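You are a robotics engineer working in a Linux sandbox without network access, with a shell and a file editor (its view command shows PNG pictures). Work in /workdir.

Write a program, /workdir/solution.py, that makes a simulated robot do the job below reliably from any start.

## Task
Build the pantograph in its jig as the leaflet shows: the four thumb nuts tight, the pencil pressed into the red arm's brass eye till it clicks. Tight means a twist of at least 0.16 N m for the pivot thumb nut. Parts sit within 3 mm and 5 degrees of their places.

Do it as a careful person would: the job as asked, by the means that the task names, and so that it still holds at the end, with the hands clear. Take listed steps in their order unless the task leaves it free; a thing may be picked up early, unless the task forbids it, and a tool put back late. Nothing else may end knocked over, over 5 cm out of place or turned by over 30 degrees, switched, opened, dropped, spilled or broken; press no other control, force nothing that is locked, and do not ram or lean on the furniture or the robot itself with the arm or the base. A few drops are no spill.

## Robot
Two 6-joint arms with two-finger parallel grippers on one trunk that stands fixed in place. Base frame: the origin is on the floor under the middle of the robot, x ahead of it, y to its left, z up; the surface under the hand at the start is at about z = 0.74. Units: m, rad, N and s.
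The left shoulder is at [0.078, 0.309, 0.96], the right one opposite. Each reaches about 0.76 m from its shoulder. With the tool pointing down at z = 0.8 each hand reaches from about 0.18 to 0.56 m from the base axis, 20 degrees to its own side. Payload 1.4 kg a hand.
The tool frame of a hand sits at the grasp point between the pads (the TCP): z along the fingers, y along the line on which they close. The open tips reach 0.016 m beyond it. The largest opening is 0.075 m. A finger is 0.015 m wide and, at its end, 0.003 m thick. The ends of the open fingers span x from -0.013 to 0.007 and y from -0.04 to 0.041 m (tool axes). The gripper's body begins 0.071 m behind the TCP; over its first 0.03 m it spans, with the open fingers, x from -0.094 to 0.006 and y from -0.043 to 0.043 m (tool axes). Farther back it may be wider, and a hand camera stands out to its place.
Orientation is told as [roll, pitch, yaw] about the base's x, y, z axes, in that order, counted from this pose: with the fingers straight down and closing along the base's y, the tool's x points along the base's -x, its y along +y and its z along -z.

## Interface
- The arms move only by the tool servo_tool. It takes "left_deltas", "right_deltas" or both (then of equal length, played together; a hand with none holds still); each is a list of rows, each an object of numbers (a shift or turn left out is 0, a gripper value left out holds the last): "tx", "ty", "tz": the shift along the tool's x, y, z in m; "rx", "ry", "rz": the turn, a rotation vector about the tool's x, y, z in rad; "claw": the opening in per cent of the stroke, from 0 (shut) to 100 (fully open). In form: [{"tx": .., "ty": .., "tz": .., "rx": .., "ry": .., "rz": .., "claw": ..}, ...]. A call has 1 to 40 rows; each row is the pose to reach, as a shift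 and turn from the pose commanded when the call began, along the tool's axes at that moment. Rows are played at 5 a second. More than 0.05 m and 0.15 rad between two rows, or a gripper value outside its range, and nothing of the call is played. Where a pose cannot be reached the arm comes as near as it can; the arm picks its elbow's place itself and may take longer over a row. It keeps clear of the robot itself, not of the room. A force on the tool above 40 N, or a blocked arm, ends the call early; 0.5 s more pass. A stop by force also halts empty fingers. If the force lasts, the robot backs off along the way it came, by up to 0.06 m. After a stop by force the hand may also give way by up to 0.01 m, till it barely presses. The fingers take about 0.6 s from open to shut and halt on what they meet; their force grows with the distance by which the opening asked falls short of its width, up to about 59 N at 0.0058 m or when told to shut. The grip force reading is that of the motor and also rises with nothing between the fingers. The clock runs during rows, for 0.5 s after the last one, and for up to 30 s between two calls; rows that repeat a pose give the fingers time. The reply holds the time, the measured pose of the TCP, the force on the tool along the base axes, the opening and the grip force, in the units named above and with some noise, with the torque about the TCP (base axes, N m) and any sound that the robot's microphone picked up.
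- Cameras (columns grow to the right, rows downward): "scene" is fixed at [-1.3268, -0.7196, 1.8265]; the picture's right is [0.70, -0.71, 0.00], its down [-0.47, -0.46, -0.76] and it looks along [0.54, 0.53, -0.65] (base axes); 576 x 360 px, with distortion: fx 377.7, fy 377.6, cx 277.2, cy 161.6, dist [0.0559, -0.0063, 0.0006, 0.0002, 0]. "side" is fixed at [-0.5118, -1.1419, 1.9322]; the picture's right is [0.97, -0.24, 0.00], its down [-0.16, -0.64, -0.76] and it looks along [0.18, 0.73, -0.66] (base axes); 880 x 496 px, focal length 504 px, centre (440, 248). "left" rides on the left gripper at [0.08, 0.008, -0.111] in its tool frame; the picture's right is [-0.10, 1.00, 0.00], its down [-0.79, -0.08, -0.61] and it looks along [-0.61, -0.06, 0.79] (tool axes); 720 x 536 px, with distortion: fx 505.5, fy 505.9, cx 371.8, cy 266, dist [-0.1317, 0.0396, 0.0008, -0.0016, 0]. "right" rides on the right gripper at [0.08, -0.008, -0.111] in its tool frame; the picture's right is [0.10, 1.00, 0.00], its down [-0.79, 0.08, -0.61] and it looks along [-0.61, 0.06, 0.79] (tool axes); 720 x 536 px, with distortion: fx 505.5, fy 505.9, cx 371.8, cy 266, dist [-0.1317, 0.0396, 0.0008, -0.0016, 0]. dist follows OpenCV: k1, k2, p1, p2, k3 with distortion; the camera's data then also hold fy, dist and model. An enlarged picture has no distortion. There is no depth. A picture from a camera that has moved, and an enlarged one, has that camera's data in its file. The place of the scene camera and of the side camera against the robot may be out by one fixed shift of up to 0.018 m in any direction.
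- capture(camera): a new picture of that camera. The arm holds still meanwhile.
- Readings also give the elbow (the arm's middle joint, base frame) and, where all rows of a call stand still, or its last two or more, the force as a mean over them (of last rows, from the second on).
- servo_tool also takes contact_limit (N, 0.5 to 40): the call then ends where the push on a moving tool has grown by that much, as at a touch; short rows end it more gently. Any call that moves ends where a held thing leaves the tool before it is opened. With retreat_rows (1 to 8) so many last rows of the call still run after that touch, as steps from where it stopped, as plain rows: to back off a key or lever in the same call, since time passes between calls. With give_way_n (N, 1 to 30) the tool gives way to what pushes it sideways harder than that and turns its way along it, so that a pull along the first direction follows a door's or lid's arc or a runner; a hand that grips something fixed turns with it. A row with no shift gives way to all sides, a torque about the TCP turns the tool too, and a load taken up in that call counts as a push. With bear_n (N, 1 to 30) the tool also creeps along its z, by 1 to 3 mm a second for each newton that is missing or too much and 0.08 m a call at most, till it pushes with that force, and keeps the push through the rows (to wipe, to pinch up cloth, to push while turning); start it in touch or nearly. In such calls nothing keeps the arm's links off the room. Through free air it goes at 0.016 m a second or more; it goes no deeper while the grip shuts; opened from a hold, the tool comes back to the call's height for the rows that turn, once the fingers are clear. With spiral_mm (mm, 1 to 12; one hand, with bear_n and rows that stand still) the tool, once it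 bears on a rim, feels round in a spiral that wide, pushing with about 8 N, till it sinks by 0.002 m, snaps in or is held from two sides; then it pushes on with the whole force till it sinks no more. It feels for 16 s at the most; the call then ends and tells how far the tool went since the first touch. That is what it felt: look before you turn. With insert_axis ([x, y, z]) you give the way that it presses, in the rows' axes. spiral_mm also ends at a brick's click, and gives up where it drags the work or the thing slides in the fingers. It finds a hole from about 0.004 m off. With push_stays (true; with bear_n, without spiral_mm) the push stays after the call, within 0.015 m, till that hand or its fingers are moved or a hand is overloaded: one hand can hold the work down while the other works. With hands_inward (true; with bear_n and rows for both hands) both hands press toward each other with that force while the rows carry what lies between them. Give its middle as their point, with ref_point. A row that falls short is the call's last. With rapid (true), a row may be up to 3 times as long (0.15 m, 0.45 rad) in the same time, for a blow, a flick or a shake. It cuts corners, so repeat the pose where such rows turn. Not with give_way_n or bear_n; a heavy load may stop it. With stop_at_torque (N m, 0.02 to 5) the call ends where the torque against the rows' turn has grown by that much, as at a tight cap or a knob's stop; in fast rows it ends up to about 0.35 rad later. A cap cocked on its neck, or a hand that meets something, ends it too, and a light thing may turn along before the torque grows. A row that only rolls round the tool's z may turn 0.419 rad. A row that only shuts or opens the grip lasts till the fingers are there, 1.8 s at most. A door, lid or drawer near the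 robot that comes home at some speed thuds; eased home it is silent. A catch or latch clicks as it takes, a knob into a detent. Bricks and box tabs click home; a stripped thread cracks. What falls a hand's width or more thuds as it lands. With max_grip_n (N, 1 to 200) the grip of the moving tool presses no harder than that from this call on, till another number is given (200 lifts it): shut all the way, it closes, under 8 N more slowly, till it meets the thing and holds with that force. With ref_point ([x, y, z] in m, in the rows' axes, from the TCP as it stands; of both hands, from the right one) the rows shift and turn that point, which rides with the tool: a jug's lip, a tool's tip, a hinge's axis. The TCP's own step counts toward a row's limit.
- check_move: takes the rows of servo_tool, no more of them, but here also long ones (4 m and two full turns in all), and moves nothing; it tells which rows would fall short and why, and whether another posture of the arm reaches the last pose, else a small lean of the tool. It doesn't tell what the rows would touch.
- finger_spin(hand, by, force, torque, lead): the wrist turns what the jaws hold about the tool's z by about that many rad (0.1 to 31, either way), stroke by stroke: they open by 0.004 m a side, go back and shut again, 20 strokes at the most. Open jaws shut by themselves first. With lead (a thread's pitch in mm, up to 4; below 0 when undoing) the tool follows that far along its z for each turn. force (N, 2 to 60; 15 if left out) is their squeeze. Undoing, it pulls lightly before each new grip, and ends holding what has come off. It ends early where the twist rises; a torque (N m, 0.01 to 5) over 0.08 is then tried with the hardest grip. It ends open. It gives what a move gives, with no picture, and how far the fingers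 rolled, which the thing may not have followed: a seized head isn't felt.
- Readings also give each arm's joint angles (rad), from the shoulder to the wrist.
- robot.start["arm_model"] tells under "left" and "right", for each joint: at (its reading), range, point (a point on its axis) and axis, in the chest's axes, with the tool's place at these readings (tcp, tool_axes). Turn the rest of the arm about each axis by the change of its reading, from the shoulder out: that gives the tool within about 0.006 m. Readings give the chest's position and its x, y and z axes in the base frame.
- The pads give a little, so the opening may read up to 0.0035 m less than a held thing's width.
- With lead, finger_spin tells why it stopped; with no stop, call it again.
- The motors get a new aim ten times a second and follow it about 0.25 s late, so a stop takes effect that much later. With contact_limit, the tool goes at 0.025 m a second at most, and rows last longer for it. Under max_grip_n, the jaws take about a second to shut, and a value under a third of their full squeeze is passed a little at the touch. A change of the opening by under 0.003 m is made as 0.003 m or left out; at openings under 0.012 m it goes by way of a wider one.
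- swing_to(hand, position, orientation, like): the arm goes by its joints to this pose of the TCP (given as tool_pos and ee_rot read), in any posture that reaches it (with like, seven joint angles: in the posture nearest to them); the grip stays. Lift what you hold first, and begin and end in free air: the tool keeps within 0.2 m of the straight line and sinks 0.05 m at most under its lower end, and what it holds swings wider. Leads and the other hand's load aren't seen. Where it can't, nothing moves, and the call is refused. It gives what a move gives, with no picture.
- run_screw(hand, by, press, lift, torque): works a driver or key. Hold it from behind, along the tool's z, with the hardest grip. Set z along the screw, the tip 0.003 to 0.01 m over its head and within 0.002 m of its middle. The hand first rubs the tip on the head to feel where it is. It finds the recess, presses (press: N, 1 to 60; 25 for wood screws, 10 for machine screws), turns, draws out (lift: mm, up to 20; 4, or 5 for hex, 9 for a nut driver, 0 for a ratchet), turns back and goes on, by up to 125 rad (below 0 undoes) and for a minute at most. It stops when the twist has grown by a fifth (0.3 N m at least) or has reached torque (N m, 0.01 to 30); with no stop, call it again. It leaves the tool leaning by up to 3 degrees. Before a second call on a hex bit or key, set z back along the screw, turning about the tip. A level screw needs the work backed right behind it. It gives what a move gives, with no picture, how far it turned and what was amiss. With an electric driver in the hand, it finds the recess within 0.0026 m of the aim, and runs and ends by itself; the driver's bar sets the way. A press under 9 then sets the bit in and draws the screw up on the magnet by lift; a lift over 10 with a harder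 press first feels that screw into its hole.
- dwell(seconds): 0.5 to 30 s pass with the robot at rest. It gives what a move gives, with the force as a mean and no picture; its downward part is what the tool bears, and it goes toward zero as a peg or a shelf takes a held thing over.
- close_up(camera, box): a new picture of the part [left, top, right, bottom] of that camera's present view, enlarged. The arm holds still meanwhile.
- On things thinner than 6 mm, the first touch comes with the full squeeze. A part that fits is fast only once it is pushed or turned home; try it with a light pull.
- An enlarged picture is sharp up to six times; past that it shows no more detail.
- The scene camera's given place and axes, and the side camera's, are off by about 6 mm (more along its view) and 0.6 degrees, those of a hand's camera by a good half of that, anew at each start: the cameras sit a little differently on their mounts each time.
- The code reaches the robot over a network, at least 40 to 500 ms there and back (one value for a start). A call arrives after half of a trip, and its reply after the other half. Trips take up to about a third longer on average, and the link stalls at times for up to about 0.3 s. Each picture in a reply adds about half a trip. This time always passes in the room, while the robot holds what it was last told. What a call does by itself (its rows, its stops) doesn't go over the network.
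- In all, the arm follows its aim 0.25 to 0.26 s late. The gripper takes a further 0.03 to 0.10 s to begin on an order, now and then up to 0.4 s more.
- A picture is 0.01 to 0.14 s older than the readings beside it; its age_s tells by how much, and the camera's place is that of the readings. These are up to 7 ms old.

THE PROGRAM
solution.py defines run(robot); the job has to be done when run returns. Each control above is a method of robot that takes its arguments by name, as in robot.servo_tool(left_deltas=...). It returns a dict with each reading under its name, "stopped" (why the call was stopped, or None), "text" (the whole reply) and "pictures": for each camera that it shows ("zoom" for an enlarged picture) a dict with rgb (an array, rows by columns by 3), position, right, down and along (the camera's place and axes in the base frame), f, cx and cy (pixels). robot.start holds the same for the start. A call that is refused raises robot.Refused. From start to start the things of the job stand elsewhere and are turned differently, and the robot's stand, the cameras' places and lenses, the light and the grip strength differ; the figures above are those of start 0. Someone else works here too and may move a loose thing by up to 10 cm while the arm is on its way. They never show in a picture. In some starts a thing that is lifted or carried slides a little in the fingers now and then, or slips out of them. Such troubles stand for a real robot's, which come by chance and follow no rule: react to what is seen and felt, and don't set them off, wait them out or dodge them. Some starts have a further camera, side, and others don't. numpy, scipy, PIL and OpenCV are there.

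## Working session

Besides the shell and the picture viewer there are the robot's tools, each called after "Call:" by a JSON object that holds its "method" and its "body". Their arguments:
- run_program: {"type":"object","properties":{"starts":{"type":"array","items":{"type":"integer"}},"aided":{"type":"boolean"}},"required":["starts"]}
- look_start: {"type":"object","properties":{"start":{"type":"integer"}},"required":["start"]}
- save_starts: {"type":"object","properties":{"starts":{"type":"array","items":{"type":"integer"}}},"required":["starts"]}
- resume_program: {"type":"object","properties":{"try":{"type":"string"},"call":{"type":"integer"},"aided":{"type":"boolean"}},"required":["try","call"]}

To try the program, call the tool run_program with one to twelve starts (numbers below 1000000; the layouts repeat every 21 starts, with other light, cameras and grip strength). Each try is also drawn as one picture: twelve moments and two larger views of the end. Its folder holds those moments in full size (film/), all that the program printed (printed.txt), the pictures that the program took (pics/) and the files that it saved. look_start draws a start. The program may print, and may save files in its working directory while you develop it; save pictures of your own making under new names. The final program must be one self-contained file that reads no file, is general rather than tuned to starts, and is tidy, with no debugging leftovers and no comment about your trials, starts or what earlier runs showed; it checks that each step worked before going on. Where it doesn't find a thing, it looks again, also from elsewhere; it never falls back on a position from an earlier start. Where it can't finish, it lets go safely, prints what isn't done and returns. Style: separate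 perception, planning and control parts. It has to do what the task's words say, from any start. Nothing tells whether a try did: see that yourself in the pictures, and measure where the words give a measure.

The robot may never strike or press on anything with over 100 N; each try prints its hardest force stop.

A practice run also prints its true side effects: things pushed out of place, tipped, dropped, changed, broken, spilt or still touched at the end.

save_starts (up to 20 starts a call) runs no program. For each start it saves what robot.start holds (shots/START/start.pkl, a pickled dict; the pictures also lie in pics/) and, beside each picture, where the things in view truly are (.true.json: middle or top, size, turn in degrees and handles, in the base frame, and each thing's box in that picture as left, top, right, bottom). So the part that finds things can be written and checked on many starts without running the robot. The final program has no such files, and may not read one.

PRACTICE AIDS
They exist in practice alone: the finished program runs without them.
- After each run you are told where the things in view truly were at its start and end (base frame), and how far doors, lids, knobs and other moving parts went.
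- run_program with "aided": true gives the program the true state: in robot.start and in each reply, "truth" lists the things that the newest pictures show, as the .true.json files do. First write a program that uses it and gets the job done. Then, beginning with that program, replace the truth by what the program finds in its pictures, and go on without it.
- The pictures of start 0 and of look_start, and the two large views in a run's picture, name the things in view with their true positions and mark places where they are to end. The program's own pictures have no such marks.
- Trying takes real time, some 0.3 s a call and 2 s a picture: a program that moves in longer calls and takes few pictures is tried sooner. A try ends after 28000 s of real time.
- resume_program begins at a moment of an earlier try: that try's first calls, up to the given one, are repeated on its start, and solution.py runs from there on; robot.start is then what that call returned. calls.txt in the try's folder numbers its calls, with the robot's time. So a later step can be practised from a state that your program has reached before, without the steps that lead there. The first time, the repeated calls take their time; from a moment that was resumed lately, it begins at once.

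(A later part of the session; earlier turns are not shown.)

```bash
cd /workdir && cat src/50_scene.py && cat src/40_parts.py
```

```text
# ----------------------------------------------------------------------------
# Perception: the scene as it is known, kept up to date from the hand cameras
# ----------------------------------------------------------------------------

class Thing:
    def __init__(self, kind, T, score=1.0):
        self.kind, self.pose, self.score = kind, T, score
        self.seat, self.misses = None, 0

    @property
    def shape(self):
        return SHAPES[self.kind]

    @property
    def solids(self):
        return self.shape.at(self.pose)

    @property
    def middle(self):
        return self.solids[0].middle

    def matches(self, finding):
        apart = apply(inv(self.pose), apply(finding.pose, self.shape.solids[0].middle)) - self.shape.solids[0].middle
        return finding.kind == self.kind and norm(apart * ((0.1, 1, 1) if self.kind in BARS else 1)) < 0.016


def pixel_doubt(picture, T, covariance, points):
    """How far, in pixels, the visible points of a body may lie from where they are expected."""
    at = picture.project(apply(T, points))
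    J = np.stack([picture.project(apply(T @ from_twist(d * 1e-5), points)) - at for d in np.eye(6)], -1) / 1e-5
    variance = np.einsum("nak,kl,nal->n", J, covariance, J)[picture.shows(at)]
    return float(np.sqrt(np.percentile(variance, 80))) if len(variance) else 0.0


class Scene:
    GRID = np.stack(np.meshgrid(np.arange(-0.348, 0.65, 0.004), np.arange(-0.748, 0.95, 0.004), -JIG_THICKNESS,
                                indexing="ij"), -1)[:, :, 0]

    def __init__(self):
        self.jig = None
        self.things, self.astray = [], set()
        self.table_colours = {}
        self.seen_table, self.seen_white = np.zeros((2, *self.GRID.shape[:2]), bool)

    def loose(self, *kinds):
        return sorted((thing for thing in self.things if thing.kind in kinds and thing.seat is None),
                      key=lambda thing: -thing.score)

    def seated(self, seat):
        return next((thing for thing in self.things if thing.seat == seat), None)

    def on_board(self, point):
        place = apply(inv(self.jig), point)[:2]
        return bool((BOARD[0, :2] < place).all() and (place < BOARD[2, :2]).all())

    def floor_under(self, point):
        return self.jig[2, 3] if self.on_board(point) else TABLE

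    def fixtures(self):
        """The jig, its prop, and the rails under the arms that lie on their rest."""
        solids = SHAPES["board"].at(self.jig @ pose(BOARD.mean(0))) + SHAPES["prop"].at(self.jig @ PROP)
        for thing in self.loose(*BARS):
            if not self.on_board(thing.middle):
                solids += [SHAPES["rail"].solids[0].at(thing.pose @ pose(X * x)) for x in (-0.045, 0.045)]
        return solids

    def paper(self):
        """The cells of the table that the leaflet covers."""
        covered = self.seen_white & ~self.seen_table & (self.GRID[..., 0] > BOARD[2, 0] + 0.02)
        covered = cv2.morphologyEx(covered.astype(np.uint8), cv2.MORPH_CLOSE, np.ones((15, 15), np.uint8))
        return cv2.morphologyEx(covered * ~self.seen_table, cv2.MORPH_OPEN, np.ones((13, 13), np.uint8)) > 0

    def view(self, arm, data):
        """A picture from where the camera truly is, with the gripper masked."""
        arm.calibration.drift(arm.q)
        picture, tool = Picture(data, arm.calibration.camera(arm.q, arm.slack)), arm.pose
        if arm.held:
            arm.held.pose = tool @ arm.hold
        return picture.without([solid.at(tool) for solid in fingers(arm.opening) + [RAIL]], picture.f[0] / 100)

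    def materials(self, arm, picture):
        colour = table_colour(picture) if picture.dist.any() or arm.name not in self.table_colours else None
        if colour is not None:
            self.table_colours[arm.name] = colour
        return Materials(picture, self.table_colours.get(arm.name, USUAL_TABLE))

    def locate_hand(self, arm, picture):
        """Corrects the arm's calibration, and the picture's pose, by the jig's edges."""
        calibration, found = arm.calibration, None
        edges = jig_edges([thing.seat for thing in self.things])
        if self.jig is None:
            found = detect_jig(picture)
            if found is None:
                return False
            self.jig = pose([*found.pose[:2, 3], TABLE + JIG_THICKNESS], rz(heading(found.pose[:, 0])))
        H = calibration.sensitivity(arm.q, arm.slack, self.jig)
        covariance = calibration.doubt(H) + spread(0.0001, 0.0003)
        reach, guess = 2.5 * pixel_doubt(picture, self.jig, covariance, edges.point), self.jig
        if found or calibration.last_fix is None or reach > picture.f[0] / 12:
            found = found or detect_jig(picture)
            if found is None:
                return False
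            reach, guess = 4, found.pose
        hiding = [solid for thing in self.things for solid in thing.solids] + SHAPES["prop"].at(self.jig @ PROP)
        fit = fit_edges([(picture.without(hiding, picture.f[0] / 120), lambda eye: edges)], guess, covariance,
                        narrowing(max(reach, picture.f[0] / 80)), self.jig)
        if fit.support < 0.6 or fit.count < 25:
            return False
        calibration.learn(H, covariance, to_twist(inv(self.jig) @ fit.pose), fit.information)
        calibration.last_fix = fit
        picture.pose = self.jig @ inv(fit.pose) @ picture.pose
        return True

    def floor_at(self, picture, pixel):
        """The height and the material of what a small thing at a pixel would stand on."""
        point = picture.on_level(pixel, self.jig[2, 3] + 0.004)[0]
        place = apply(inv(self.jig), point)[:2]
        if self.on_board(point):
            return self.jig[2, 3], "wood"
        return TABLE, "table" if (WORK_AREA[0] < place).all() and (place < WORK_AREA[1]).all() else None

    def detect(self, arm, picture, materials, kinds):
        """Finds loose things of some kinds. Large ones come first, as their colours also fit smaller ones."""
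        board, prop = self.fixtures()[:2]
        picture, floor_at = picture.without(blockers=[board]), functools.partial(self.floor_at, picture)
        known = [prop] + [solid for thing in self.things if thing.seat or thing is arm.held for solid in thing.solids]
        found = [finding for kind in BARS if kind in kinds or kind == "anchor arm"
                 for finding in find_bars(picture.without(known[1:]), materials, kind, self.floor_under, kind in self.astray)]
        known += [solid for thing in self.loose(*BARS) for solid in thing.solids]
        for kind in ("post holder", "pencil in stand", "anchor block", "tracer post", "pivot post", "thumb nut", "pencil"):
            if kind in kinds:
                others = [solid for finding in found if finding.kind != "post holder"
                          for solid in SHAPES[finding.kind].at(finding.pose)]
                found += find_compact(picture, materials, kind, floor_at, known + others)
        return [self.sunk(picture, finding) for finding in found]

    def search(self, arm, picture, kinds):
        """Takes in the things of some kinds that a picture shows, and returns them. Drops those that have gone."""
        materials = self.materials(arm, picture)
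        found, seen = self.detect(arm, picture, materials, kinds), []
        for thing in self.loose(*kinds):
            if thing is not arm.held and not any(map(thing.matches, found)) and self.has_gone(thing, picture, materials):
                self.things.remove(thing)
        for finding in found:
            distance = norm(finding.pose[:3, 3] - picture.eye)
            score = finding.score - 0.3 * distance
            if distance > 0.5:
                continue
            known = next((thing for thing in self.things if thing.matches(finding)), None)
            if known is None:
                known = Thing(finding.kind, finding.pose, score)
                self.things.append(known)
            if known.seat is None and known is not arm.held and score > known.score - 0.03:
                known.pose, known.score = finding.pose, score
                seen.append(known)
        pixels = picture.project(apply(self.jig, self.GRID))
        shown = picture.shows(pixels)
        self.seen_table |= shown & (picture.sample(materials["table"], pixels) > 0.9)
        self.seen_white |= shown & (picture.sample(materials["white"], pixels) > 0.6)
        return seen

    def sunk(self, picture, finding):
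        """A post that seems to stand over a socket stands lower, with its foot in it or, if square to it, its block."""
        if finding.kind not in POSTS or finding.pose[2, 2] < 0.9:
            return finding
        middle = apply(finding.pose, SHAPES[finding.kind].solids[0].middle)
        square_on = abs(wrap(heading((inv(self.jig) @ finding.pose)[:, 0]), np.pi / 2)) < 0.1
        point = picture.on_level(picture.project(middle), middle[2] - (0.016 if square_on else 0.008))[0]
        sockets = apply(self.jig, [SEAT[seat] for seat in POST_SEATS])
        if abs(sockets - point)[:, :2].max(1).min() > 0.007:
            return finding
        return finding._replace(pose=shifted(finding.pose, point - middle))

    def has_gone(self, thing, picture, materials):
        others = [solid for other in self.things if other is not thing for solid in other.solids]
        if picture.without(blockers=others).sees(apply(thing.pose, thing.shape.skin)).mean() < 0.8:
            return False
        reach = int(0.005 * picture.scale(thing.middle))
        return match_outline(picture, materials, thing.shape, thing.pose, reach).cover < 0.3

    def measure(self, picture, materials, thing):
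        """Fits a loose thing near where it is known, as this camera sees it. None if it is hidden."""
        others = [solid for other in self.things if other is not thing for solid in other.solids]
        picture, scale = picture.without(blockers=others + self.fixtures()[:1]), picture.scale(thing.middle)
        if picture.sees(apply(thing.pose, thing.shape.skin)).mean() < (0.1 if thing.kind in BARS else 0.35):
            return None
        if thing.kind in BARS:
            if thing.kind not in self.astray:
                return refine_bar(picture, thing.shape, thing.pose, 0.005, 0.002, 0.01)
            sight = unit(thing.middle - picture.eye)
            return max((refine_bar(picture, thing.shape, shifted(thing.pose, sight * farther), 0.005, 0.004, 0.06)
                        for farther in (0, -0.008, 0.008, -0.016, 0.016)), key=lambda fit: fit.merit)
        match = match_outline(picture, materials, thing.shape, thing.pose, int(0.012 * scale), firmness=2)
        return max((refine(picture, thing.shape, T, 0.002 * scale, 0.04, 0.003, 0.002) for T in (match.pose, thing.pose)),
                   key=lambda fit: fit.merit)

    def doubt(self, thing):
        """A thing that is missed again and again is dropped."""
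        thing.score, thing.misses = thing.score - 0.15, thing.misses + 1
        if thing.score < 0.25 and thing in self.things:
            self.things.remove(thing)

    def behind_work(self, picture, thing):
        """A picture in which the jig and the other parts in it block the view."""
        others = [solid for other in self.things if other is not thing and (other.seat or other.kind in BARS)
                  for solid in other.solids]
        return picture.without(blockers=others + self.fixtures()[:1])

    def measure_seated(self, picture, thing, place):
        """Fits a thing in its place, at the height at which it fits best."""
        picture = self.behind_work(picture, thing)
        scale, fits = picture.scale(place[:3, 3]), []
        for rise in (0, 0.003, 0.006, 0.009, 0.014):
            T = shifted(place, Z * rise)
            slant = 0.01 if thing.kind in BARS else 0.03
            covariance = in_own_axes(T, (0.0007, 0.0007, 0.002), slant, thing.shape.middle)
            fits.append(fit_edges([(picture, thing.shape.edges)], T, covariance,
                                  narrowing(max(0.0025 * scale, 5), 3 * thing.shape.roughness * scale)))
        return max(fits, key=lambda fit: fit.support * min(fit.count, 30))

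    def occupant(self, arm, pictures, peg):
        """Fits a peg that sits in its socket, leans in it or is perched on its rim, to views from several sides."""
        place, scale, fits = peg.pose, pictures[0].scale(peg.middle), []
        mouth = place[:3, 3] * (1, 1, 0) + Z * self.jig[2, 3]
        views = [(self.behind_work(picture, peg), peg.shape.edges) for picture in pictures]
        ways = ((0, 0, 0, 0), (0.003, 0, 0.12, 0), (0.006, 0, 0.3, 0), (0.008, 0.004, 0, 0), (0.008, 0.003, 0, 0.4), (0.008, 0.003, 0, -0.4))
        for (rise, shift, tilt, yaw), out in itertools.product(ways, ring_edges(0, 1, 8).point @ rz(np.pi / 8) @ place[:3, :3].T):
            T = turned(shifted(place, Z * rise + out * shift), np.cross(Z, out) * tilt, mouth) @ pose(R=rz(yaw))
            covariance = in_own_axes(T, 0.002, (0.08, 0.08, 0.25), apply(inv(T), mouth))
            fits.append(fit_edges(views, T, covariance, narrowing(0.003 * scale, 0.0008 * scale)))
        fit = max(fits, key=lambda fit: fit.merit)
        cover = max(match_outline(picture, self.materials(arm, picture), peg.shape, fit.pose, 2).cover for picture in pictures)
        if fit.support < 0.6 or cover < 0.5:
            return None
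        peg.pose = fit.pose
        self.things = [thing for thing in self.things if thing.seat or not thing.matches(peg)] + [peg]
        return peg


def tool_picture(arm, data):
    """A picture in the tool's frame."""
    calibration = arm.calibration
    return Picture(data, calibration.mount @ from_twist(calibration.x[Calibration.CAMERA])).without([RAIL])


def locate_fingers(arm, pictures):
    """Corrects the camera's mount by the fingers' edges in pairs of a picture and the opening."""
    views = [(tool_picture(arm, data), lambda eye, edges=finger_edges(opening): edges) for data, opening in pictures]
    H = np.zeros((6, 36))
    H[:, Calibration.CAMERA] = -adjoint(views[0][0].pose)
    covariance = arm.calibration.doubt(H) + spread(0.0001, 0.0003)
    fit = fit_edges(views, np.eye(4), covariance, (24, 16, 12, 8, 5, 3, 2, 2), noise=0.8)
    if fit.support > 0.6:
        arm.calibration.learn(H, covariance, to_twist(fit.pose), fit.information)
    return fit.support > 0.6


def locate_held(arm, data):
    """Fits the held thing's pose in the tool's frame. It can slide and swing between the pads, and a round one can roll."""
    shape, hold, grasp = arm.held.shape, arm.hold, arm.grasp
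    pads = fingers(grasp.width + 0.0008)
    picture = tool_picture(arm, data).without(pads if arm.held.kind in POSTS else (), 4, pads)
    pad = apply(hold, grasp.point)
    across = hold[:3, 0] if arm.held.kind in BARS else unit(np.cross(Y, pad - picture.eye))
    scale = picture.scale(hold[:3, 3])

    def fit_from(slide, swing, shift, turn):
        covariance = in_own_axes(hold, (shift, 0.0004, shift), (0.008, turn, 0.008), grasp.point)
        covariance[5, 5] += (0.12 * grasp.round * (arm.held.kind in PEGS)) ** 2
        guess = shifted(turned(hold, Y * swing, pad), across * slide)
        return fit_edges([(picture, shape.edges)], guess, covariance, narrowing(0.004 * scale, 3 * shape.roughness * scale), hold)

    def merit(fit):
        return fit.merit * np.exp(-(norm(rotvec(fit.pose[:3, :3] @ hold[:3, :3].T)) / 0.6) ** 2)

    near = fit_from(0, 0, 0.0015, 0.05)
    swings = (0,) if near.support > 0.7 else (0, -0.2, 0.2, -0.4, 0.4)
    far = max((fit_from(slide, swing, 0.004, 0.2) for slide in np.linspace(-0.01, 0.01, 5) for swing in swings), key=merit)
    return far if merit(far) > 1.1 * near.merit and far.support > min(0.78, near.support + 0.22) and far.count > 18 else near

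# ----------------------------------------------------------------------------
# Perception: finding loose things by their colours and outlines
# ----------------------------------------------------------------------------

# Limits on the logarithms of a pixel's light, red, blue (each over green) and cyan (blue over red),
# all against the table's. A material may have several sets of limits.
MATERIALS = {
    "black": ({"light": (-9, -0.25), "red": (0.09, 0.38), "blue": (-0.05, 0.4)},
              {"light": (-9, -0.62), "red": (0.01, 0.54), "blue": (-0.22, 0.4), "cyan": (-9, 0.08)}),
    "white": ({"light": (-0.4, 9), "red": (0.1, 0.37), "blue": (-0.04, 0.4)},),
    "steel": ({"light": (-0.6, 9), "red": (0.08, 0.38), "blue": (-0.05, 0.4)},),
    "teal": ({"light": (-9, 0.3), "cyan": (0.075, 0.7), "red": (-0.7, 0.05), "blue": (-0.06, 0.28)},
             {"light": (-0.5, 0.45), "cyan": (-0.03, 0.7), "red": (-0.1, 0.13), "blue": (0.07, 0.25)}),
    "blue": ({"red": (-0.9, 0.12), "blue": (0.28, 9)},),
    "red": ({"red": (0.6, 9), "blue": (-0.09, 0.4)},),
    "yellow": ({"light": (0, 9), "red": (0.08, 0.5), "blue": (-9, -0.24)},),
    "gold": ({"red": (0.1, 1.0), "blue": (-9, -0.45)}, {"red": (0.08, 0.42), "blue": (-9, -0.27)}),
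    "brown": ({"light": (-9, 0.2), "red": (0.47, 0.85), "blue": (-0.55, -0.08)},),
    "wood": ({"light": (-0.4, 9), "red": (0.15, 0.52), "blue": (-0.27, -0.04)},),
    "table": ({"light": (-0.7, 9), "red": (-0.08, 0.09), "blue": (-0.14, 0.09), "cyan": (-0.2, 0.1)},),
}
USUAL_TABLE = np.array([115, 148, 125])
Finding = namedtuple("Finding", "kind pose score")
Match = namedtuple("Match", "gain cover pose")


def table_colour(picture):
    colours = picture.smooth[::4, ::4][picture.hidden[::4, ::4] == 0]
    red, green, blue = colours.T
    table = colours[(green > 1.1 * red) & (green > 1.02 * blue) & (blue > 0.85 * red) & (green > 50)]
    return np.median(table, 0) if len(table) > 600 else None


class Materials(dict):
    """For each material, how well each pixel fits it: from 0 to 1, and 0 where hidden."""

    def __init__(self, picture, table):
        red, green, blue = np.log((picture.smooth + 4) / (table + 4)).astype(np.float32).transpose(2, 0, 1)
        glare = np.clip((picture.smooth[..., 1] - 215) / 40, 0, 1)
        self.channels = {"light": green, "red": red - green, "blue": (blue - green) * (1 + 0.7 * glare), "cyan": blue - red}
        self.visible = (picture.hidden == 0).astype(np.float32)

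    def __missing__(self, stuff):
        fits = [np.minimum.reduce([np.minimum(self.channels[name] - low, high - self.channels[name])
                                   / (0.25 if name == "light" else 0.06) for name, (low, high) in limits.items()])
                for limits in MATERIALS[stuff]]
        self[stuff] = np.clip(0.5 + np.maximum.reduce(fits), 0, 1) * self.visible
        return self[stuff]


def window(image, low, high):
    """A part of an image, with zeros beyond its border."""
    return cv2.warpAffine(image, np.array([[1.0, 0, -low[0]], [0, 1, -low[1]]]), tuple(map(int, high - low)),
                          flags=cv2.INTER_NEAREST)


def match_outline(picture, materials, shape, T, reach=0, firmness=100):
    """How well a shape covers its materials, at the best shift within reach pixels, and its pose there."""
    pieces = [(piece.stuff, piece.solid.at(T)) for piece in shape.pieces if piece.solid]
    middle = pieces[0][1].middle
    rim = int(np.clip(0.004 * picture.scale(middle), 3, 14))
    at = np.clip(picture.project(apply(T, shape.corners)), -300, 1000)
    low, high = at.min(0).astype(int) - rim - 1, at.max(0).astype(int) + rim + 2
    labels = np.zeros((high - low)[::-1], np.uint8)
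    stuffs = list(dict.fromkeys(stuff for stuff, _ in pieces))
    for stuff, solid in sorted(pieces, key=lambda piece: -norm(piece[1].middle - picture.eye)):
        outline = cv2.convexHull(((picture.project(solid.corners) - low) * 4).round().astype(np.int32))
        cv2.fillConvexPoly(labels, outline, 1 + stuffs.index(stuff), shift=2)
    gain = 0
    ground = np.maximum(*(window(materials[stuff], low - reach, high + reach) for stuff in ("table", "wood")))
    for label, stuff in enumerate(stuffs, 1):
        inside = (labels == label).astype(np.float32)
        around = cv2.dilate(inside, np.ones((2 * rim + 1, 2 * rim + 1), np.uint8)) * (labels == 0)
        image = window(materials[stuff], low - reach, high + reach)
        gain += (cv2.matchTemplate(image, inside - 0.4 * around, cv2.TM_CCORR)
                 - 0.5 * cv2.matchTemplate(ground * (1 - image), inside, cv2.TM_CCORR))
    _, best, _, place = cv2.minMaxLoc(gain)
    point = picture.nearest(picture.project(middle) + place - reach, middle, firmness)
    return Match(best, best / (1 + np.count_nonzero(labels)), shifted(T, point - middle))


def surrounded(picture, materials, centre, radius, stuff):
    """The share of a material on a visible circle of pixels."""
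    pixels = centre + radius * ring_edges(0, 1, 48).point[:, :2]
    shown = picture.shows(pixels)
    return picture.sample(materials[stuff], pixels)[shown].sum() / max(shown.sum(), 20)


@functools.cache
def resting_poses(kind):
    """The ways in which a thing may rest on a floor at z = 0, with its main piece over the origin."""
    steps = np.arange(24) * np.pi / 12
    turns = [rz(a) for a in steps[:{"thumb nut": 1, "pencil": 0, "post holder": 12}.get(kind, 6)]]
    tilts = {"pivot post": (1.57, 1.05), "tracer post": (1.57, 1.05), "anchor block": (1.57,), "pencil": (1.75, 1.35)}
    turns += [rz(a) @ ry(tilt) for a in steps for tilt in tilts.get(kind, ())]
    shape = SHAPES[kind]
    return [pose(-R @ shape.solids[0].middle * (1, 1, 0) - Z * (shape.corners @ R[2]).min(), R) for R in turns]


def in_own_axes(T, shift, turn, about):
    """The covariance of T's twist, from deviations in the base's axes at one of its points."""
    carry = adjoint(inv(T) @ pose(apply(T, about)))
    return carry @ spread(shift, turn) @ carry.T


def refine(picture, shape, T, reach, tilt, shift=0.01, rise=0.0004):
    covariance = in_own_axes(T, (shift, shift, rise), (tilt, tilt, 0.2), shape.solids[0].middle)
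    return fit_edges([(picture, shape.edges)], T, covariance, narrowing(reach, 3 * shape.roughness * picture.scale(T[:3, 3])))


def blobs(mask, thinnest=3):
    mask = cv2.morphologyEx(mask.astype(np.uint8), cv2.MORPH_OPEN, np.ones((thinnest, thinnest), np.uint8))
    count, labels, stats, centres = cv2.connectedComponentsWithStats(mask)
    return [(labels == k, stats[k], centres[k]) for k in np.argsort(-stats[:, 4])[:40] if k and stats[k, 4] > 40]


def rate(picture, materials, kind, fit):
    """How much a fitted pose explains, and how far it can be believed."""
    shape = SHAPES[kind]
    shown = picture.shows(picture.project(apply(fit.pose, shape.corners))).mean()
    rare = 0.3 < fit.pose[2, 2] < 0.9 or (kind == "anchor block" and fit.pose[2, 2] < 0.9)
    match = match_outline(picture, materials, shape, fit.pose, 1)
    return (match.gain * (0.5 + fit.support) * (0.85 if rare else 1),
            Finding(kind, fit.pose, min(0.5 * (match.cover + fit.support * shown), 0.25 + fit.support)))


def best_pose(picture, materials, kind, pixel, floor, reach):
    """Tries all ways of resting for a thing whose main piece shows near a pixel."""
    shape, matches = SHAPES[kind], []
    for rest in resting_poses(kind):
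        point = picture.on_level(pixel, floor + apply(rest, shape.solids[0].middle)[2])[0]
        matches.append(match_outline(picture, materials, shape, shifted(rest, (*point[:2], floor)), reach))
    matches.sort(key=lambda match: -match.gain)
    if matches[0].cover < 0.3:
        return None
    tried = matches[:2]
    for tilted in (lambda T: T[2, 2] > 0.9, lambda T: abs(T[2, 2]) < 0.3):
        tried += [m for m in matches[2:] if tilted(m.pose) and m.gain > 0.75 * matches[0].gain][:1]
    scale = picture.scale(matches[0].pose[:3, 3])
    fits = [refine(picture, shape, m.pose, max(3, 0.0025 * scale), tilt=0.02 if m.pose[2, 2] > 0.9 else 0.08) for m in tried]
    return max((rate(picture, materials, kind, fit) for fit in fits), key=lambda rated: rated[0])[1]


def find_compact(picture, materials, kind, floor_at, known=()):
    """Finds things of a kind that is about as long as wide. floor_at maps a pixel to the floor under it."""
    shape, found, seeds = SHAPES[kind], [], []
    main = shape.solids[0]
    explained = np.zeros_like(picture.hidden)
    for solid in known:
        picture.paint(explained, solid.corners, 2)
    for thinnest in (3, 3, *(int(picture.f[0] / parts) | 1 for parts in (75, 46))):
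        mask = (materials[shape.pieces[0].stuff] > 0.5) & (explained == 0)
        for _, (_, _, width, height, area), centre in blobs(mask, thinnest):
            floor, ground = floor_at(centre)
            size = picture.scale(picture.on_level(centre, floor)[0]) * main.radius
            if not 0.4 < area / size ** 2 < 9 or max(width, height) > 8 * size:
                continue
            ground = "brown" if kind == "pencil in stand" else ground
            if ground is None or surrounded(picture, materials, centre, max(width, height) / 2 + 0.3 * size, ground) < 0.2:
                continue
            if any(norm(centre - seed) < 0.25 * size for seed in seeds):
                continue
            seeds.append(centre)
            reach = int(max(0.5 * size, max(width, height) / 2 - 0.5 * size))
            finding = best_pose(picture, materials, kind, centre, floor, reach)
            if finding and finding.score > (0.62 if kind == "thumb nut" else 0.55):
                found.append(finding)
                picture.paint(explained, apply(finding.pose, shape.corners), 3)
    return found


def guess_bar(picture, stuff, pixels, half, top):
    """The pose of a level arm with its top at a given height that covers some pixels, and the share of it that shows."""
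    points = picture.on_level(pixels, top - 0.001)
    middle = np.median(points, 0)
    for _ in range(3):
        _, sizes, axes = np.linalg.svd(points - points.mean(0), full_matrices=False)
        aside = abs((points - middle) @ axes[1])
        points, middle = points[aside <= max(0.013, np.median(aside))], points.mean(0)
    length, width = sizes[:2] / np.sqrt(len(points))
    if length < 0.014 or not 0.003 < width < 0.009:
        return None
    axis = -axes[0] * np.sign(axes[0, 0])
    along = np.arange(-0.35, 0.35, 0.002)
    track = picture.project(middle + axis * along[:, None, None] + axes[1] * np.array([-0.0055, 0.0055])[:, None])
    profile = (2 * picture.sample(stuff, track).max(1) - 1) * picture.shows(track).all(1)
    apart = abs(along - along[:, None])
    score = (np.where(apart < half, 1, -1.0 * (apart < half + 0.02)) * profile).sum(1)
    best = score.argmax()
    if (score > score[best] - 1.5).sum() > 8 or score[best] < 22:
        return None
    T = pose((middle + axis * along[best]) * (1, 1, 0) + Z * (top - ARM_THICKNESS), rz(heading(axis)))
    return T, score[best] * 0.001 / half


def refine_bar(picture, shape, T, reach, rise, slope):
    covariance = in_own_axes(T, (0.01, 0.01, rise), (0, 0, 0.2), shape.middle) + spread(0, (0.006 + 0.3 * slope, slope, 0))
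    scale = picture.scale(T[:3, 3])
    return fit_edges([(picture, shape.edges)], T, covariance, narrowing(reach * scale, 3 * shape.roughness * scale))


def find_bars(picture, materials, kind, floor_under, astray):
    """Finds the arms of a kind. They lie on their rest; one that has gone astray may lie at any height and slope."""
    shape, found = SHAPES[kind], []
    stuff, half = materials[shape.pieces[0].stuff] * (picture.hidden == 0), shape.pieces[0].half[0]
    ways = [(REST_TOP, 0.0004, 0.01)] + [(TABLE + height, 0.004, 0.1) for height in np.arange(6 * astray) * 0.01]
    for mask, _, _ in blobs(stuff > 0.5)[:4]:
        options = []
        for bottom, rise, slope in ways:
            guess = guess_bar(picture, stuff, np.argwhere(mask)[::7, ::-1], half, bottom + ARM_THICKNESS)
            if guess is None:
                continue
            fit = refine_bar(picture, shape, guess[0], 0.003, rise, slope)
            underside = apply(fit.pose, np.outer((-0.8, 0, 0.8), X * half))
            if fit.support - slope > 0.6 and all(point[2] > floor_under(point) - 0.003 for point in underside):
                options.append((fit.support - slope, fit, guess[1]))
        if options:
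            _, fit, share = max(options, key=lambda option: option[0])
            T = fit.pose
            if kind == "pencil arm":
                ends = picture.project(apply(T, [[(x, y, ARM_THICKNESS) for y in (-0.006, 0.006)] for x in (PITCH, -PITCH)]))
                red = (2 * picture.sample(stuff, ends).mean(1) - 1) * picture.shows(ends).all(1)
                T = T @ pose(R=rz(np.pi * (red[0] > red[1] + 0.5)))
            found.append(Finding(kind, T, fit.support * min(1.0, 0.5 + 0.6 * share)))
    return found
```

```bash
cd /workdir && cat src/15_shapes.py src/20_things.py && cat src/70_arm.py
```

```text
# ----------------------------------------------------------------------------
# Shapes, and the edges that they show to an eye
# ----------------------------------------------------------------------------

Edges = namedtuple("Edges", "point tangent inward colour")
ANY, DARK, LIGHT = (0, 0, 0), (-1, -1, -1), (1, 1, 1)


def join(parts):
    return Edges(*(np.concatenate(column) for column in zip(*parts)))


def some(edges, keep):
    return Edges(*(column[keep] for column in edges))


def moved(edges, T):
    R = T[:3, :3]
    return Edges(apply(T, edges.point), edges.tangent @ R.T, edges.inward @ R.T, edges.colour)


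def line_edges(a, b, inward, count, colour=ANY, trim=0.1):
    """Samples of a straight edge. colour is how the inside differs from the outside, if known."""
    a, b = np.array(a, float), np.array(b, float)
    along = np.linspace(trim, 1 - trim, count)[:, None]
    return Edges(a + (b - a) * along, *(np.tile(unit(v), (count, 1)) for v in (b - a, inward, colour)))


def outline_edges(corners, count, colour=ANY, trim=0.15):
    corners = np.array(corners, float)
    middle = corners.mean(0)
    return join([line_edges(a, b, middle - (a + b) / 2, count, colour, trim)
                 for a, b in zip(corners, np.roll(corners, -1, 0))])


def ring_edges(centre, radius, count, colour=ANY):
    a = (np.arange(count) + 0.5) / count * 2 * np.pi
    out = np.c_[np.cos(a), np.sin(a), 0 * a]
    return Edges(centre + radius * out, np.cross(Z, out), -out, np.tile(unit(colour), (count, 1)))


def square(centre, side):
    return centre + side / 2 * np.array([[-1, -1, 0], [1, -1, 0], [1, 1, 0], [-1, 1, 0]])


class Block:
    """A box about the z axis, with rounded edges."""

    def __init__(self, stuff, length, width, bottom, top, colour=ANY, rounding=0.0, creases=False):
        self.stuff = stuff
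        self.centre = Z * (bottom + top) / 2
        self.half = np.array([length, width, top - bottom]) / 2
        self.colour, self.rounding, self.creases = colour, rounding, creases
        self.solid = Solid(box_corners(self.centre - self.half, self.centre + self.half))

    def edges(self, eye):
        core, parts = self.half - self.rounding, []
        for k, a, b in itertools.product(range(3), (-1, 1), (-1, 1)):
            i, j = (k + 1) % 3, (k + 2) % 3
            axis, first, second = np.eye(3)[k], a * np.eye(3)[i], b * np.eye(3)[j]
            middle = self.centre + (first + second) * core
            facing = [(eye - middle) @ side > self.rounding for side in (first, second)]
            if facing[0] != facing[1]:
                out, colour = unit(np.cross(axis, eye - middle)), self.colour
                out *= np.sign(out @ (first + second))
            elif facing[0] and self.creases:
                out, colour = unit(first + second), ANY
            else:
                continue
            middle = middle + out * self.rounding
            inward = -out if facing[0] != facing[1] else first - second
            count = int(np.clip(core[k] / 0.001, 3, 30))
            parts.append(line_edges(middle - axis * core[k], middle + axis * core[k], inward, count, colour,
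                                    min(0.25, 0.0008 / core[k])))
        return join(parts)


class Round:
    """A cylinder or cone about the z axis. ends tells which of its two rims show as edges."""

    def __init__(self, stuff, bottom, top, lower, upper=None, colour=ANY, ends=(True, True), creases=False):
        self.stuff = stuff
        self.rims = ((bottom, lower), (top, lower if upper is None else upper))
        self.colour, self.ends, self.creases = colour, ends, creases
        self.solid = Solid(np.vstack([ring_edges(Z * z, max(r, 1e-4), 12).point for z, r in self.rims]))

    def edges(self, eye):
        (bottom, lower), (top, upper) = self.rims
        slope = (upper - lower) / (top - bottom)
        limit = (lower + slope * (eye[2] - bottom)) / max(norm(eye[:2]), 1e-6)
        parts = [line_edges(X, Y, Z, 0)]
        if abs(limit) < 1:
            for side in (-1, 1):
                out = level(heading(eye) + side * np.arccos(limit))
                parts.append(line_edges(Z * bottom + out * lower, Z * top + out * upper, -out,
                                        int(np.clip((top - bottom) / 0.0018, 1, 20)), self.colour, 0.15))
        for (z, radius), sign, shown in zip(self.rims, (-1, 1), self.ends):
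            if shown:
                ring = ring_edges(Z * z, radius, int(np.clip(radius / 0.0004, 8, 36)), self.colour)
                wall = -ring.inward @ level(heading(eye)) > limit
                if (eye[2] - z) * sign > 0:
                    parts.append(some(ring, ~wall | self.creases))
                else:
                    parts.append(some(ring._replace(inward=ring.inward * 0.1 - sign * Z), wall))
        return join(parts)


class Mark:
    """A round hole or rim in a top face."""
    solid = None

    def __init__(self, centre, radius):
        self.centre = np.array(centre, float)
        self.ring = ring_edges(self.centre, radius, int(np.clip(radius / 0.0003, 14, 36)))

    def edges(self, eye):
        return some(self.ring, np.full(len(self.ring.point), unit(eye - self.centre)[2] > 0.2))


def skin(solid, spacing):
    """Points all over a body's surface."""
    points = []
    for triangle in solid.corners[ConvexHull(solid.corners).simplices]:
        count = int(np.linalg.norm(triangle - np.roll(triangle, 1, 0), axis=1).max() / spacing * 1.5) + 1
        points += [np.array([i, j, count - i - j]) @ triangle / count for i in range(count + 1) for j in range(count + 1 - i)]
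    points = np.vstack([solid.corners, points])
    first = np.unique(np.round(points / spacing), axis=0, return_index=True)[1]
    return points[np.union1d(first, np.arange(len(solid.corners)))]


class Shape:
    """Pieces that make up a thing. Its true edges may lie off theirs by the roughness."""

    def __init__(self, *pieces, roughness=0.0002):
        self.pieces, self.roughness = pieces, roughness
        self.solids = [piece.solid for piece in pieces if piece.solid]
        self.corners = np.vstack([solid.corners for solid in self.solids])
        self.skin = np.vstack([skin(solid, 0.006) for solid in self.solids])
        self.middle = (self.corners.min(0) + self.corners.max(0)) / 2

    def fine_skin(self):
        return np.vstack([skin(solid, 0.002) for solid in self.solids])

    def edges(self, eye):
        parts = []
        for piece in self.pieces:
            edges = piece.edges(eye)
            for solid in self.solids:
                if solid is not piece.solid:
                    edges = some(edges, ~solid.hides(edges.point, eye, -0.0002))
            parts.append(edges)
        return join(parts)

    def at(self, T):
        return [solid.at(T) for solid in self.solids]
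# ----------------------------------------------------------------------------
# The things of the job. The jig's frame lies on its top, in the tracer post's socket.
# A part's frame lies in the middle of its underside.
# ----------------------------------------------------------------------------

TABLE = 0.74
JIG_THICKNESS = 0.02
PITCH = 0.14
RISE = PITCH * np.sin(np.radians(50))
SEAT = {"tracer": np.array([0, 0, 0.0]), "left": np.array([RISE, 0.09, 0]),
        "right": np.array([RISE, -0.09, 0]), "far": np.array([2 * RISE, 0, 0]),
        "anchor": np.array([0, 0.18, 0]), "pencil": np.array([0, -0.18, 0])}
POST_SEATS = ("far", "left", "right", "tracer")
BOARD = np.array([[RISE - 0.135, -0.215, 0], [RISE + 0.135, -0.215, 0],
                  [RISE + 0.135, 0.215, 0], [RISE - 0.135, 0.215, 0]])
SCREWS = np.array([[-0.01475, 0.09, 0], [-0.01475, -0.09, 0], [RISE + 0.12, 0.2, 0], [RISE + 0.12, -0.2, 0]])
PROP = pose((0.040, -0.146, 0), rz(np.radians(40)))
WORK_AREA = np.array([[-0.2, -0.56], [0.48, 0.54]])
CLUTTER_HEIGHT = 0.22

SHOULDER = 0.030
STUD_TOP = 0.054
ARM_THICKNESS = 0.006
NUT_HEIGHT = 0.014
NUT_WIDTH = 0.026
WHEEL = 0.009
REST_TOP = TABLE + 0.016


def stud(top, chamfer, tip):
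    return (Round("steel", SHOULDER, top - chamfer, 0.00275, ends=(False, False)),
            Round("steel", top - chamfer, top, 0.00275, tip, ends=(False, True)))


def bar(stuff, holes, eye=(), shrink=0.0):
    """An arm with holes at the given pitches from its middle, and perhaps the two rims of an eye. A dark one looks smaller."""
    rims = [(hole, 0.0033) for hole in holes] + [(1, radius) for radius in eye]
    return Shape(Block(stuff, -2 * PITCH * holes[0] + 0.024 - 2 * shrink, 0.018 - shrink, 0, ARM_THICKNESS),
                 *(Mark((PITCH * hole, 0, ARM_THICKNESS), radius) for hole, radius in rims))


COLLAR = 0.041
PENCIL = (Round("gold", COLLAR, 0.056, 0.008, creases=True), Round("gold", 0.015, COLLAR, 0.00375, ends=(False, False)),
          Round("gold", 0.056, 0.081, 0.00375, ends=(False, True), creases=True),
          Round("wood", 0, 0.015, 0.0003, 0.00375, creases=True))
SHAPES = {
    "pivot post": Shape(Block("black", 0.0177, 0.0177, 0.008, SHOULDER, DARK, 0.0008),
                        Round("white", 0.002, 0.008, 0.0042, 0.005, ends=(False, False)),
                        Round("white", 0, 0.002, 0.002, 0.0042, ends=(False, False)), *stud(STUD_TOP, 0.0012, 0.0018)),
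    "tracer post": Shape(Block("gold", 0.0177, 0.0177, 0.008, SHOULDER, ANY, 0.0008),
                         Round("steel", 0, 0.008, 0.0001, 0.0042, ends=(False, False)), *stud(STUD_TOP, 0.0012, 0.0018)),
    "anchor block": Shape(Block("teal", 0.032, 0.032, 0, SHOULDER, ANY, 0.0008, creases=True), *stud(0.046, 0.002, 0.0016)),
    "thumb nut": Shape(Round("white", 0.0045, NUT_HEIGHT, 0.0128, ends=(True, False)),
                       Round("white", 0, 0.0045, 0.008, ends=(True, False)),
                       Mark(Z * NUT_HEIGHT, 0.01225), Mark(Z * NUT_HEIGHT, 0.0039), roughness=0.00025),
    "anchor arm": bar("yellow", (-1, 0, 1)),
    "link arm": bar("blue", (-0.5, 0.5), shrink=0.0002),
    "pencil arm": bar("red", (-1, 0), eye=(0.004, 0.0085)),
    "pencil": Shape(*PENCIL),
    "pencil in stand": Shape(*PENCIL, Block("brown", 0.044, 0.044, -0.003, 0.041)),
    "pencil stand": Shape(Block("brown", 0.044, 0.044, -0.003, 0.041)),
    "post holder": Shape(Block("brown", 0.1, 0.13, 0, 0.018)),
    "board": Shape(Block("wood", 0.27, 0.43, -JIG_THICKNESS, 0)),
    "rail": Shape(Block("brown", 0.016, 0.06, -0.008, 0)),
    "prop": Shape(Block("brown", 0.024, 0.03, 0, 0.02, DARK)),
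}
BARS = ("anchor arm", "link arm", "pencil arm")
POSTS = ("pivot post", "tracer post")
PEGS = POSTS + ("anchor block",)


SEATED = -0.016
LOWER, UPPER, TOP = SEATED + SHOULDER + ARM_THICKNESS * np.arange(3)
Step = namedtuple("Step", "name kind place studs")


def bar_step(name, kind, height, *studs, end=None):
    first, last = SEAT[end or studs[0]], SEAT[studs[-1]]
    return Step(name, kind, pose((first + last) / 2 + Z * height, rz(heading(first - last))), studs)


NUT_STEPS = [Step(seat + " nut", "thumb nut", pose(SEAT[seat] + Z * TOP), (seat,)) for seat in POST_SEATS]
LEAFLET = (
    [Step(seat, "pivot post", pose(SEAT[seat] + Z * SEATED), ()) for seat in ("far", "left", "right")],
    [Step(seat, kind, pose(SEAT[seat] + Z * SEATED), ()) for seat, kind in (("anchor", "anchor block"), ("tracer", "tracer post"))],
    [bar_step("yellow arm", "anchor arm", LOWER, "anchor", "left", "far"),
     bar_step("lower link", "link arm", LOWER, "tracer", "right")],
    [bar_step("red arm", "pencil arm", UPPER, "right", "far", end="pencil"),
     bar_step("upper link", "link arm", UPPER, "tracer", "left")],
    NUT_STEPS,
    [Step("pencil", "pencil", pose(SEAT["pencil"] + Z * (TOP - COLLAR)), ())],
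    [Step(step.studs[0] + " joint", "joint", step.place, step.studs) for step in NUT_STEPS])

# ----------------------------------------------------------------------------
# Control: one arm. Its joints are springs with friction, so each is aimed past its goal.
# ----------------------------------------------------------------------------

STIFFNESS = np.array([80, 75, 80, 10, 10, 10.0])
LAG = np.array([6.5, 8, 9, 12, 12.5, 12]) / 1000
LAG_BY_LOAD = np.array([0, 1.7, 1.2, 4, 4, 0]) / 1000
SAG_BY_LOAD = np.array([0, -0.3, -0.5, 2, 0, 0]) / 1000
SCATTER = np.array([1.8, 3.5, 5, 3, 2.2, 2.2]) / 1000
STRAIGHTEST = 0.49
SHOULDER_JOINT = np.eye(6)[1]
HOME = np.array([-0.6, 0.0, 1.55, 1.35, np.pi / 2, 0])
SUBSETS = np.array(list(itertools.product((False, True), repeat=6)))


class Trouble(Exception):
    """A step did not go as planned."""


class Stop(Trouble):
    """The robot ended a move early."""


def servo_row(step, opening):
    row = dict(zip(("tx", "ty", "tz", "rx", "ry", "rz"), map(float, to_twist(step))))
    return row if opening is None else dict(row, claw=float(np.clip(100 * opening / STROKE, 0, 100)))


def fewest_joints(J, miss):
    """A step of the joints against a miss. Each joint that moves adds its scatter, so few are used."""
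    options = []
    for subset in SUBSETS[1:]:
        step, used = np.zeros(6), J[:, subset]
        step[subset] = np.linalg.solve(used.T @ used + np.eye(subset.sum()) / 0.05 ** 2, used.T @ miss)
        options.append((norm(miss - J @ step) ** 2 + norm(used * SCATTER[subset]) ** 2 + 0.01 * subset.sum(), step))
    return min(options, key=lambda option: option[0])[1]


class Arm:
    def __init__(self, robot, name):
        start = robot.start
        self.robot, self.name = robot, name
        first, second = start["arm_model"][name]["point"][:2]
        self.chain = Chain(-1 if name == "left" else 1, np.add(start["chest position"], [*first[:2], second[2]]))
        self.q, self.slack, self.clicked = np.delete(start[name + "_joint angles"], 2), np.zeros(6), False
        self.read(start)
        self.aim = self.q.copy()
        mount = inv(self.chain.tool(self.q)) @ reported_pose(start["pictures"][name])
        self.calibration = Calibration(self.chain, mount)
        self.held = self.hold = self.grasp = self.last_picture = None
        self.home, self.parked, self.in_step, self.troubles = HOME, False, True, []

    @property
    def pose(self):
        return self.calibration.tool(self.q, self.slack)

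    @property
    def load(self):
        """The pose of the held thing."""
        return self.pose @ self.hold

    @property
    def empty(self):
        return self.opening < 0.002

    def spans(self, width):
        """Whether the shut fingers have something of this width between them."""
        return abs(self.opening + 0.001 - width) < 0.003

    def read(self, reply, route=()):
        """Takes in a reply's readings. route is the way that the joints were meant to come."""
        q = np.delete(reply[self.name + "_joint angles"], 2)
        T = self.chain.tool(q)
        R = Rotation.from_euler("xyz", reply[self.name + "_ee_rot"]).as_matrix() @ DOWN
        miss = np.r_[reply[self.name + "_tool_pos"] - T[:3, 3], rotvec(R @ T[:3, :3].T)]
        weight = np.r_[5, 5, 5, 1, 1, 1]
        J = self.chain.jacobian(q) * weight[:, None]
        self.arrive(q + np.linalg.solve(J.T @ J + np.eye(6), J.T @ (miss * weight)), route)
        self.opening = reply[self.name + "_opening"]
        self.push = reply[self.name + "_contact_force"][2]
        self.clicked |= any(word in str(reply.get("heard")) for word in ("click", "snap"))

    def arrive(self, q, route=()):
        slack = np.clip(self.slack - (q - self.q) / PLAY, -1, 1)
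        for point in route:
            slack = np.where(abs(q - point) > 0.012, np.sign(point - q), slack)
        self.q, self.slack = q, slack

    def picture(self, box=None):
        if box is None:
            data = self.robot.capture(camera=self.name)["pictures"][self.name]
        else:
            data = self.robot.close_up(camera=self.name, box=[int(side) for side in box])["pictures"]["zoom"]
        self.arrive(self.chain.joints(reported_pose(data) @ inv(self.calibration.mount)))
        self.last_picture = data
        return data

    def play(self, aims, opening=None, route=(), **options):
        """Plays joint aims as rows, with further rows where a step is too long. There is one opening, or one for each aim."""
        steps, last, pace = [], self.aim, 2 if options.get("rapid") else 1
        for aim, width in zip(np.clip(aims, *HARD_RANGE.T), np.broadcast_to(opening, len(aims))):
            speeds = [self.chain.jacobian(q) @ (aim - last) for q in (last, (last + aim) / 2, aim)]
            count = int(max(max(norm(v[:3]) / 0.046, norm(v[3:]) / 0.14) for v in speeds) / pace) + 1
            steps += [(q, width) for q in np.linspace(last, aim, count + 1)[1:]]
            last = aim
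        while steps:
            batch, steps, origin = steps[:40], steps[40:], inv(self.chain.tool(self.aim))
            rows = [servo_row(origin @ self.chain.tool(aim), width) for aim, width in batch]
            reply = self.robot.servo_tool(**{self.name + "_deltas": rows}, **options)
            self.aim = batch[-1][0]
            self.read(reply, route)
            if reply["stopped"] or "out of reach" in reply["text"]:
                self.synchronise()
                raise Stop(f"the {self.name} arm was stopped: {reply['stopped'] or 'out of reach'}")

    def synchronise(self):
        """Rows count from the commanded pose, which stops and shortfalls change: this sets it outright."""
        self.aim = np.clip(self.q + self.lead(self.q, 0), *HARD_RANGE.T)
        T = self.chain.tool(self.aim)
        orientation = Rotation.from_matrix(T[:3, :3] @ DOWN).as_euler("xyz")
        self.in_step = False
        with contextlib.suppress(self.robot.Refused):
            self.read(self.robot.swing_to(hand=self.name, position=T[:3, 3].tolist(), orientation=orientation.tolist(),
                                          like=np.insert(self.aim, 2, 0).tolist()))
            self.in_step = True

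    def lead(self, q, direction):
        """How far past its goal each joint has to be aimed; direction runs from -1 to 1."""
        load = self.chain.weight(q)
        return SAG_BY_LOAD * load + direction * (LAG + LAG_BY_LOAD * abs(load))

    def run(self, route, opening=None, forces=None, point=(0, 0, 0), fingers_first=False, **options):
        """Takes the joints along a route. forces, one for each step, are to act at a point of the tool.

        Where the fingers open first, the arm stops pushing before they do.
        """
        trail, aims, pause = self.q, [], []
        for k, q in enumerate(route):
            trail = q - np.clip(q - trail, -0.004, 0.004)
            direction = (q - trail) / 0.004
            aims.append(q + self.lead(q, direction) + self.calibration.x[Calibration.SLACK] * direction)
            if forces is not None:
                aims[-1] = aims[-1] + self.chain.jacobian(q, point)[:3].T @ forces[k] / STIFFNESS
        aims += aims[-1:]
        if fingers_first:
            pause = [self.q + self.lead(self.q, 0)] * (2 if opening > self.opening else 0)
            aims = (pause[:1] or [self.aim]) + aims
        self.play(pause + aims, [None] * len(pause) + [opening] * len(aims), route[:-1], **options)

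    def lowering(self, drop, point):
        """A route on which the shoulder alone lowers a point of the tool."""
        turn = -drop / self.chain.jacobian(self.q, point)[2, 1]
        return [self.q + SHOULDER_JOINT * turn * k for k in ((0.3, 0.65, 1, 1) if drop else (0,))]

    def work(self, stages, point, drop=0.0):
        """Lowers the held thing by drop, then takes it through stages.

        A stage is the thing's pose (None to stay), the force at its point by then, and a number of rows.
        """
        point = apply(self.hold, point)
        route = self.lowering(drop, point)
        forces = [0 * Z] * len(route)
        start = self.calibration.tool(route[-1], self.slack) @ self.hold
        for T, force, count in stages:
            shares = np.linspace(0, 1, count + 1)[1:]
            route += [route[-1] if T is None else self.motors(between(start, T, k) @ inv(self.hold)) for k in shares]
            forces += [forces[-1] + (force - forces[-1]) * k for k in shares]
            start = start if T is None else T
        self.run(route, forces=forces, point=point)

    def reachable(self, T):
        """T, drawn in toward the shoulder where the arm would come too near to being straight."""
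        inward = unit((self.chain.shoulder - T[:3, 3]) * (1, 1, 0))
        nearer = (shifted(T, inward * distance) for distance in np.arange(0, 0.1, 0.001))
        return next((other for other in nearer if self.calibration.motors(other)[2] > STRAIGHTEST), T)

    def motors(self, T):
        return self.calibration.motors(self.reachable(T))

    def line(self, T, step=0.02):
        """The joints' route for a straight move of the tool."""
        start, miss = self.pose, self.miss(T)
        count = int(max(norm(miss[:3]), 0.3 * norm(miss[3:])) / step) + 1
        return [self.motors(between(start, T, k)) for k in np.linspace(0, 1, count + 1)[1:]]

    def move(self, T, step=0.02, **options):
        self.run(self.line(T, step), **options)

    def rise(self, height, step=0.012, start=None, **options):
        self.move(shifted(self.pose if start is None else start, Z * height), step, **options)

    def miss(self, T, point=(0, 0, 0)):
        """The shift of a point of the tool and the turn that are left to reach T, in the base's axes."""
        now = self.pose
        return np.r_[apply(T, point) - apply(now, point), rotvec(T[:3, :3] @ now[:3, :3].T)]

    def settle(self, T, within, point=(0, 0, 0), landing=False, tries=8):
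        """Nudges the joints till the tool is within the given shifts and turns of T.

        When landing, it is enough that the shoulder alone can bring it there.
        """
        T = self.reachable(T)
        for attempt in range(tries + 1):
            miss, J = self.miss(T, point), self.chain.jacobian(self.q, point)
            if landing:
                arc = J[:, 1] / J[2, 1]
                miss, J = miss - arc * miss[2], J - np.outer(arc, J[2])
            miss, J = miss / within, J / within[:, None]
            if norm(miss) < 1 + 0.1 * attempt or attempt == tries:
                return norm(miss)
            step = fewest_joints(J, miss)
            direction = np.sign(step) * (abs(step) > 0.0005)
            step += self.calibration.x[Calibration.SLACK] * (self.slack + direction) * abs(direction)
            aim = self.q + step + self.lead(self.q, direction)
            self.play([aim + direction * np.clip((self.aim + 0.7 * step - aim) * direction, 0, 0.015)])

    def poise(self, T, point, within, height=0.005):
        """Brings the held thing, or else the tool, over T so that the shoulder alone can lower it there. Tells how far."""
        tool, point = (T @ inv(self.hold), apply(self.hold, point)) if self.held else (T, point)
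        q = self.motors(tool)
        self.move(self.calibration.tool(q + SHOULDER_JOINT * height / self.chain.jacobian(q, point)[2, 1], 0), 0.008)
        self.settle(tool, within, point, landing=True)
        return -self.miss(tool, point)[2]

    def grip(self, opening, force=200):
        self.run([], opening, fingers_first=True, max_grip_n=force)
```

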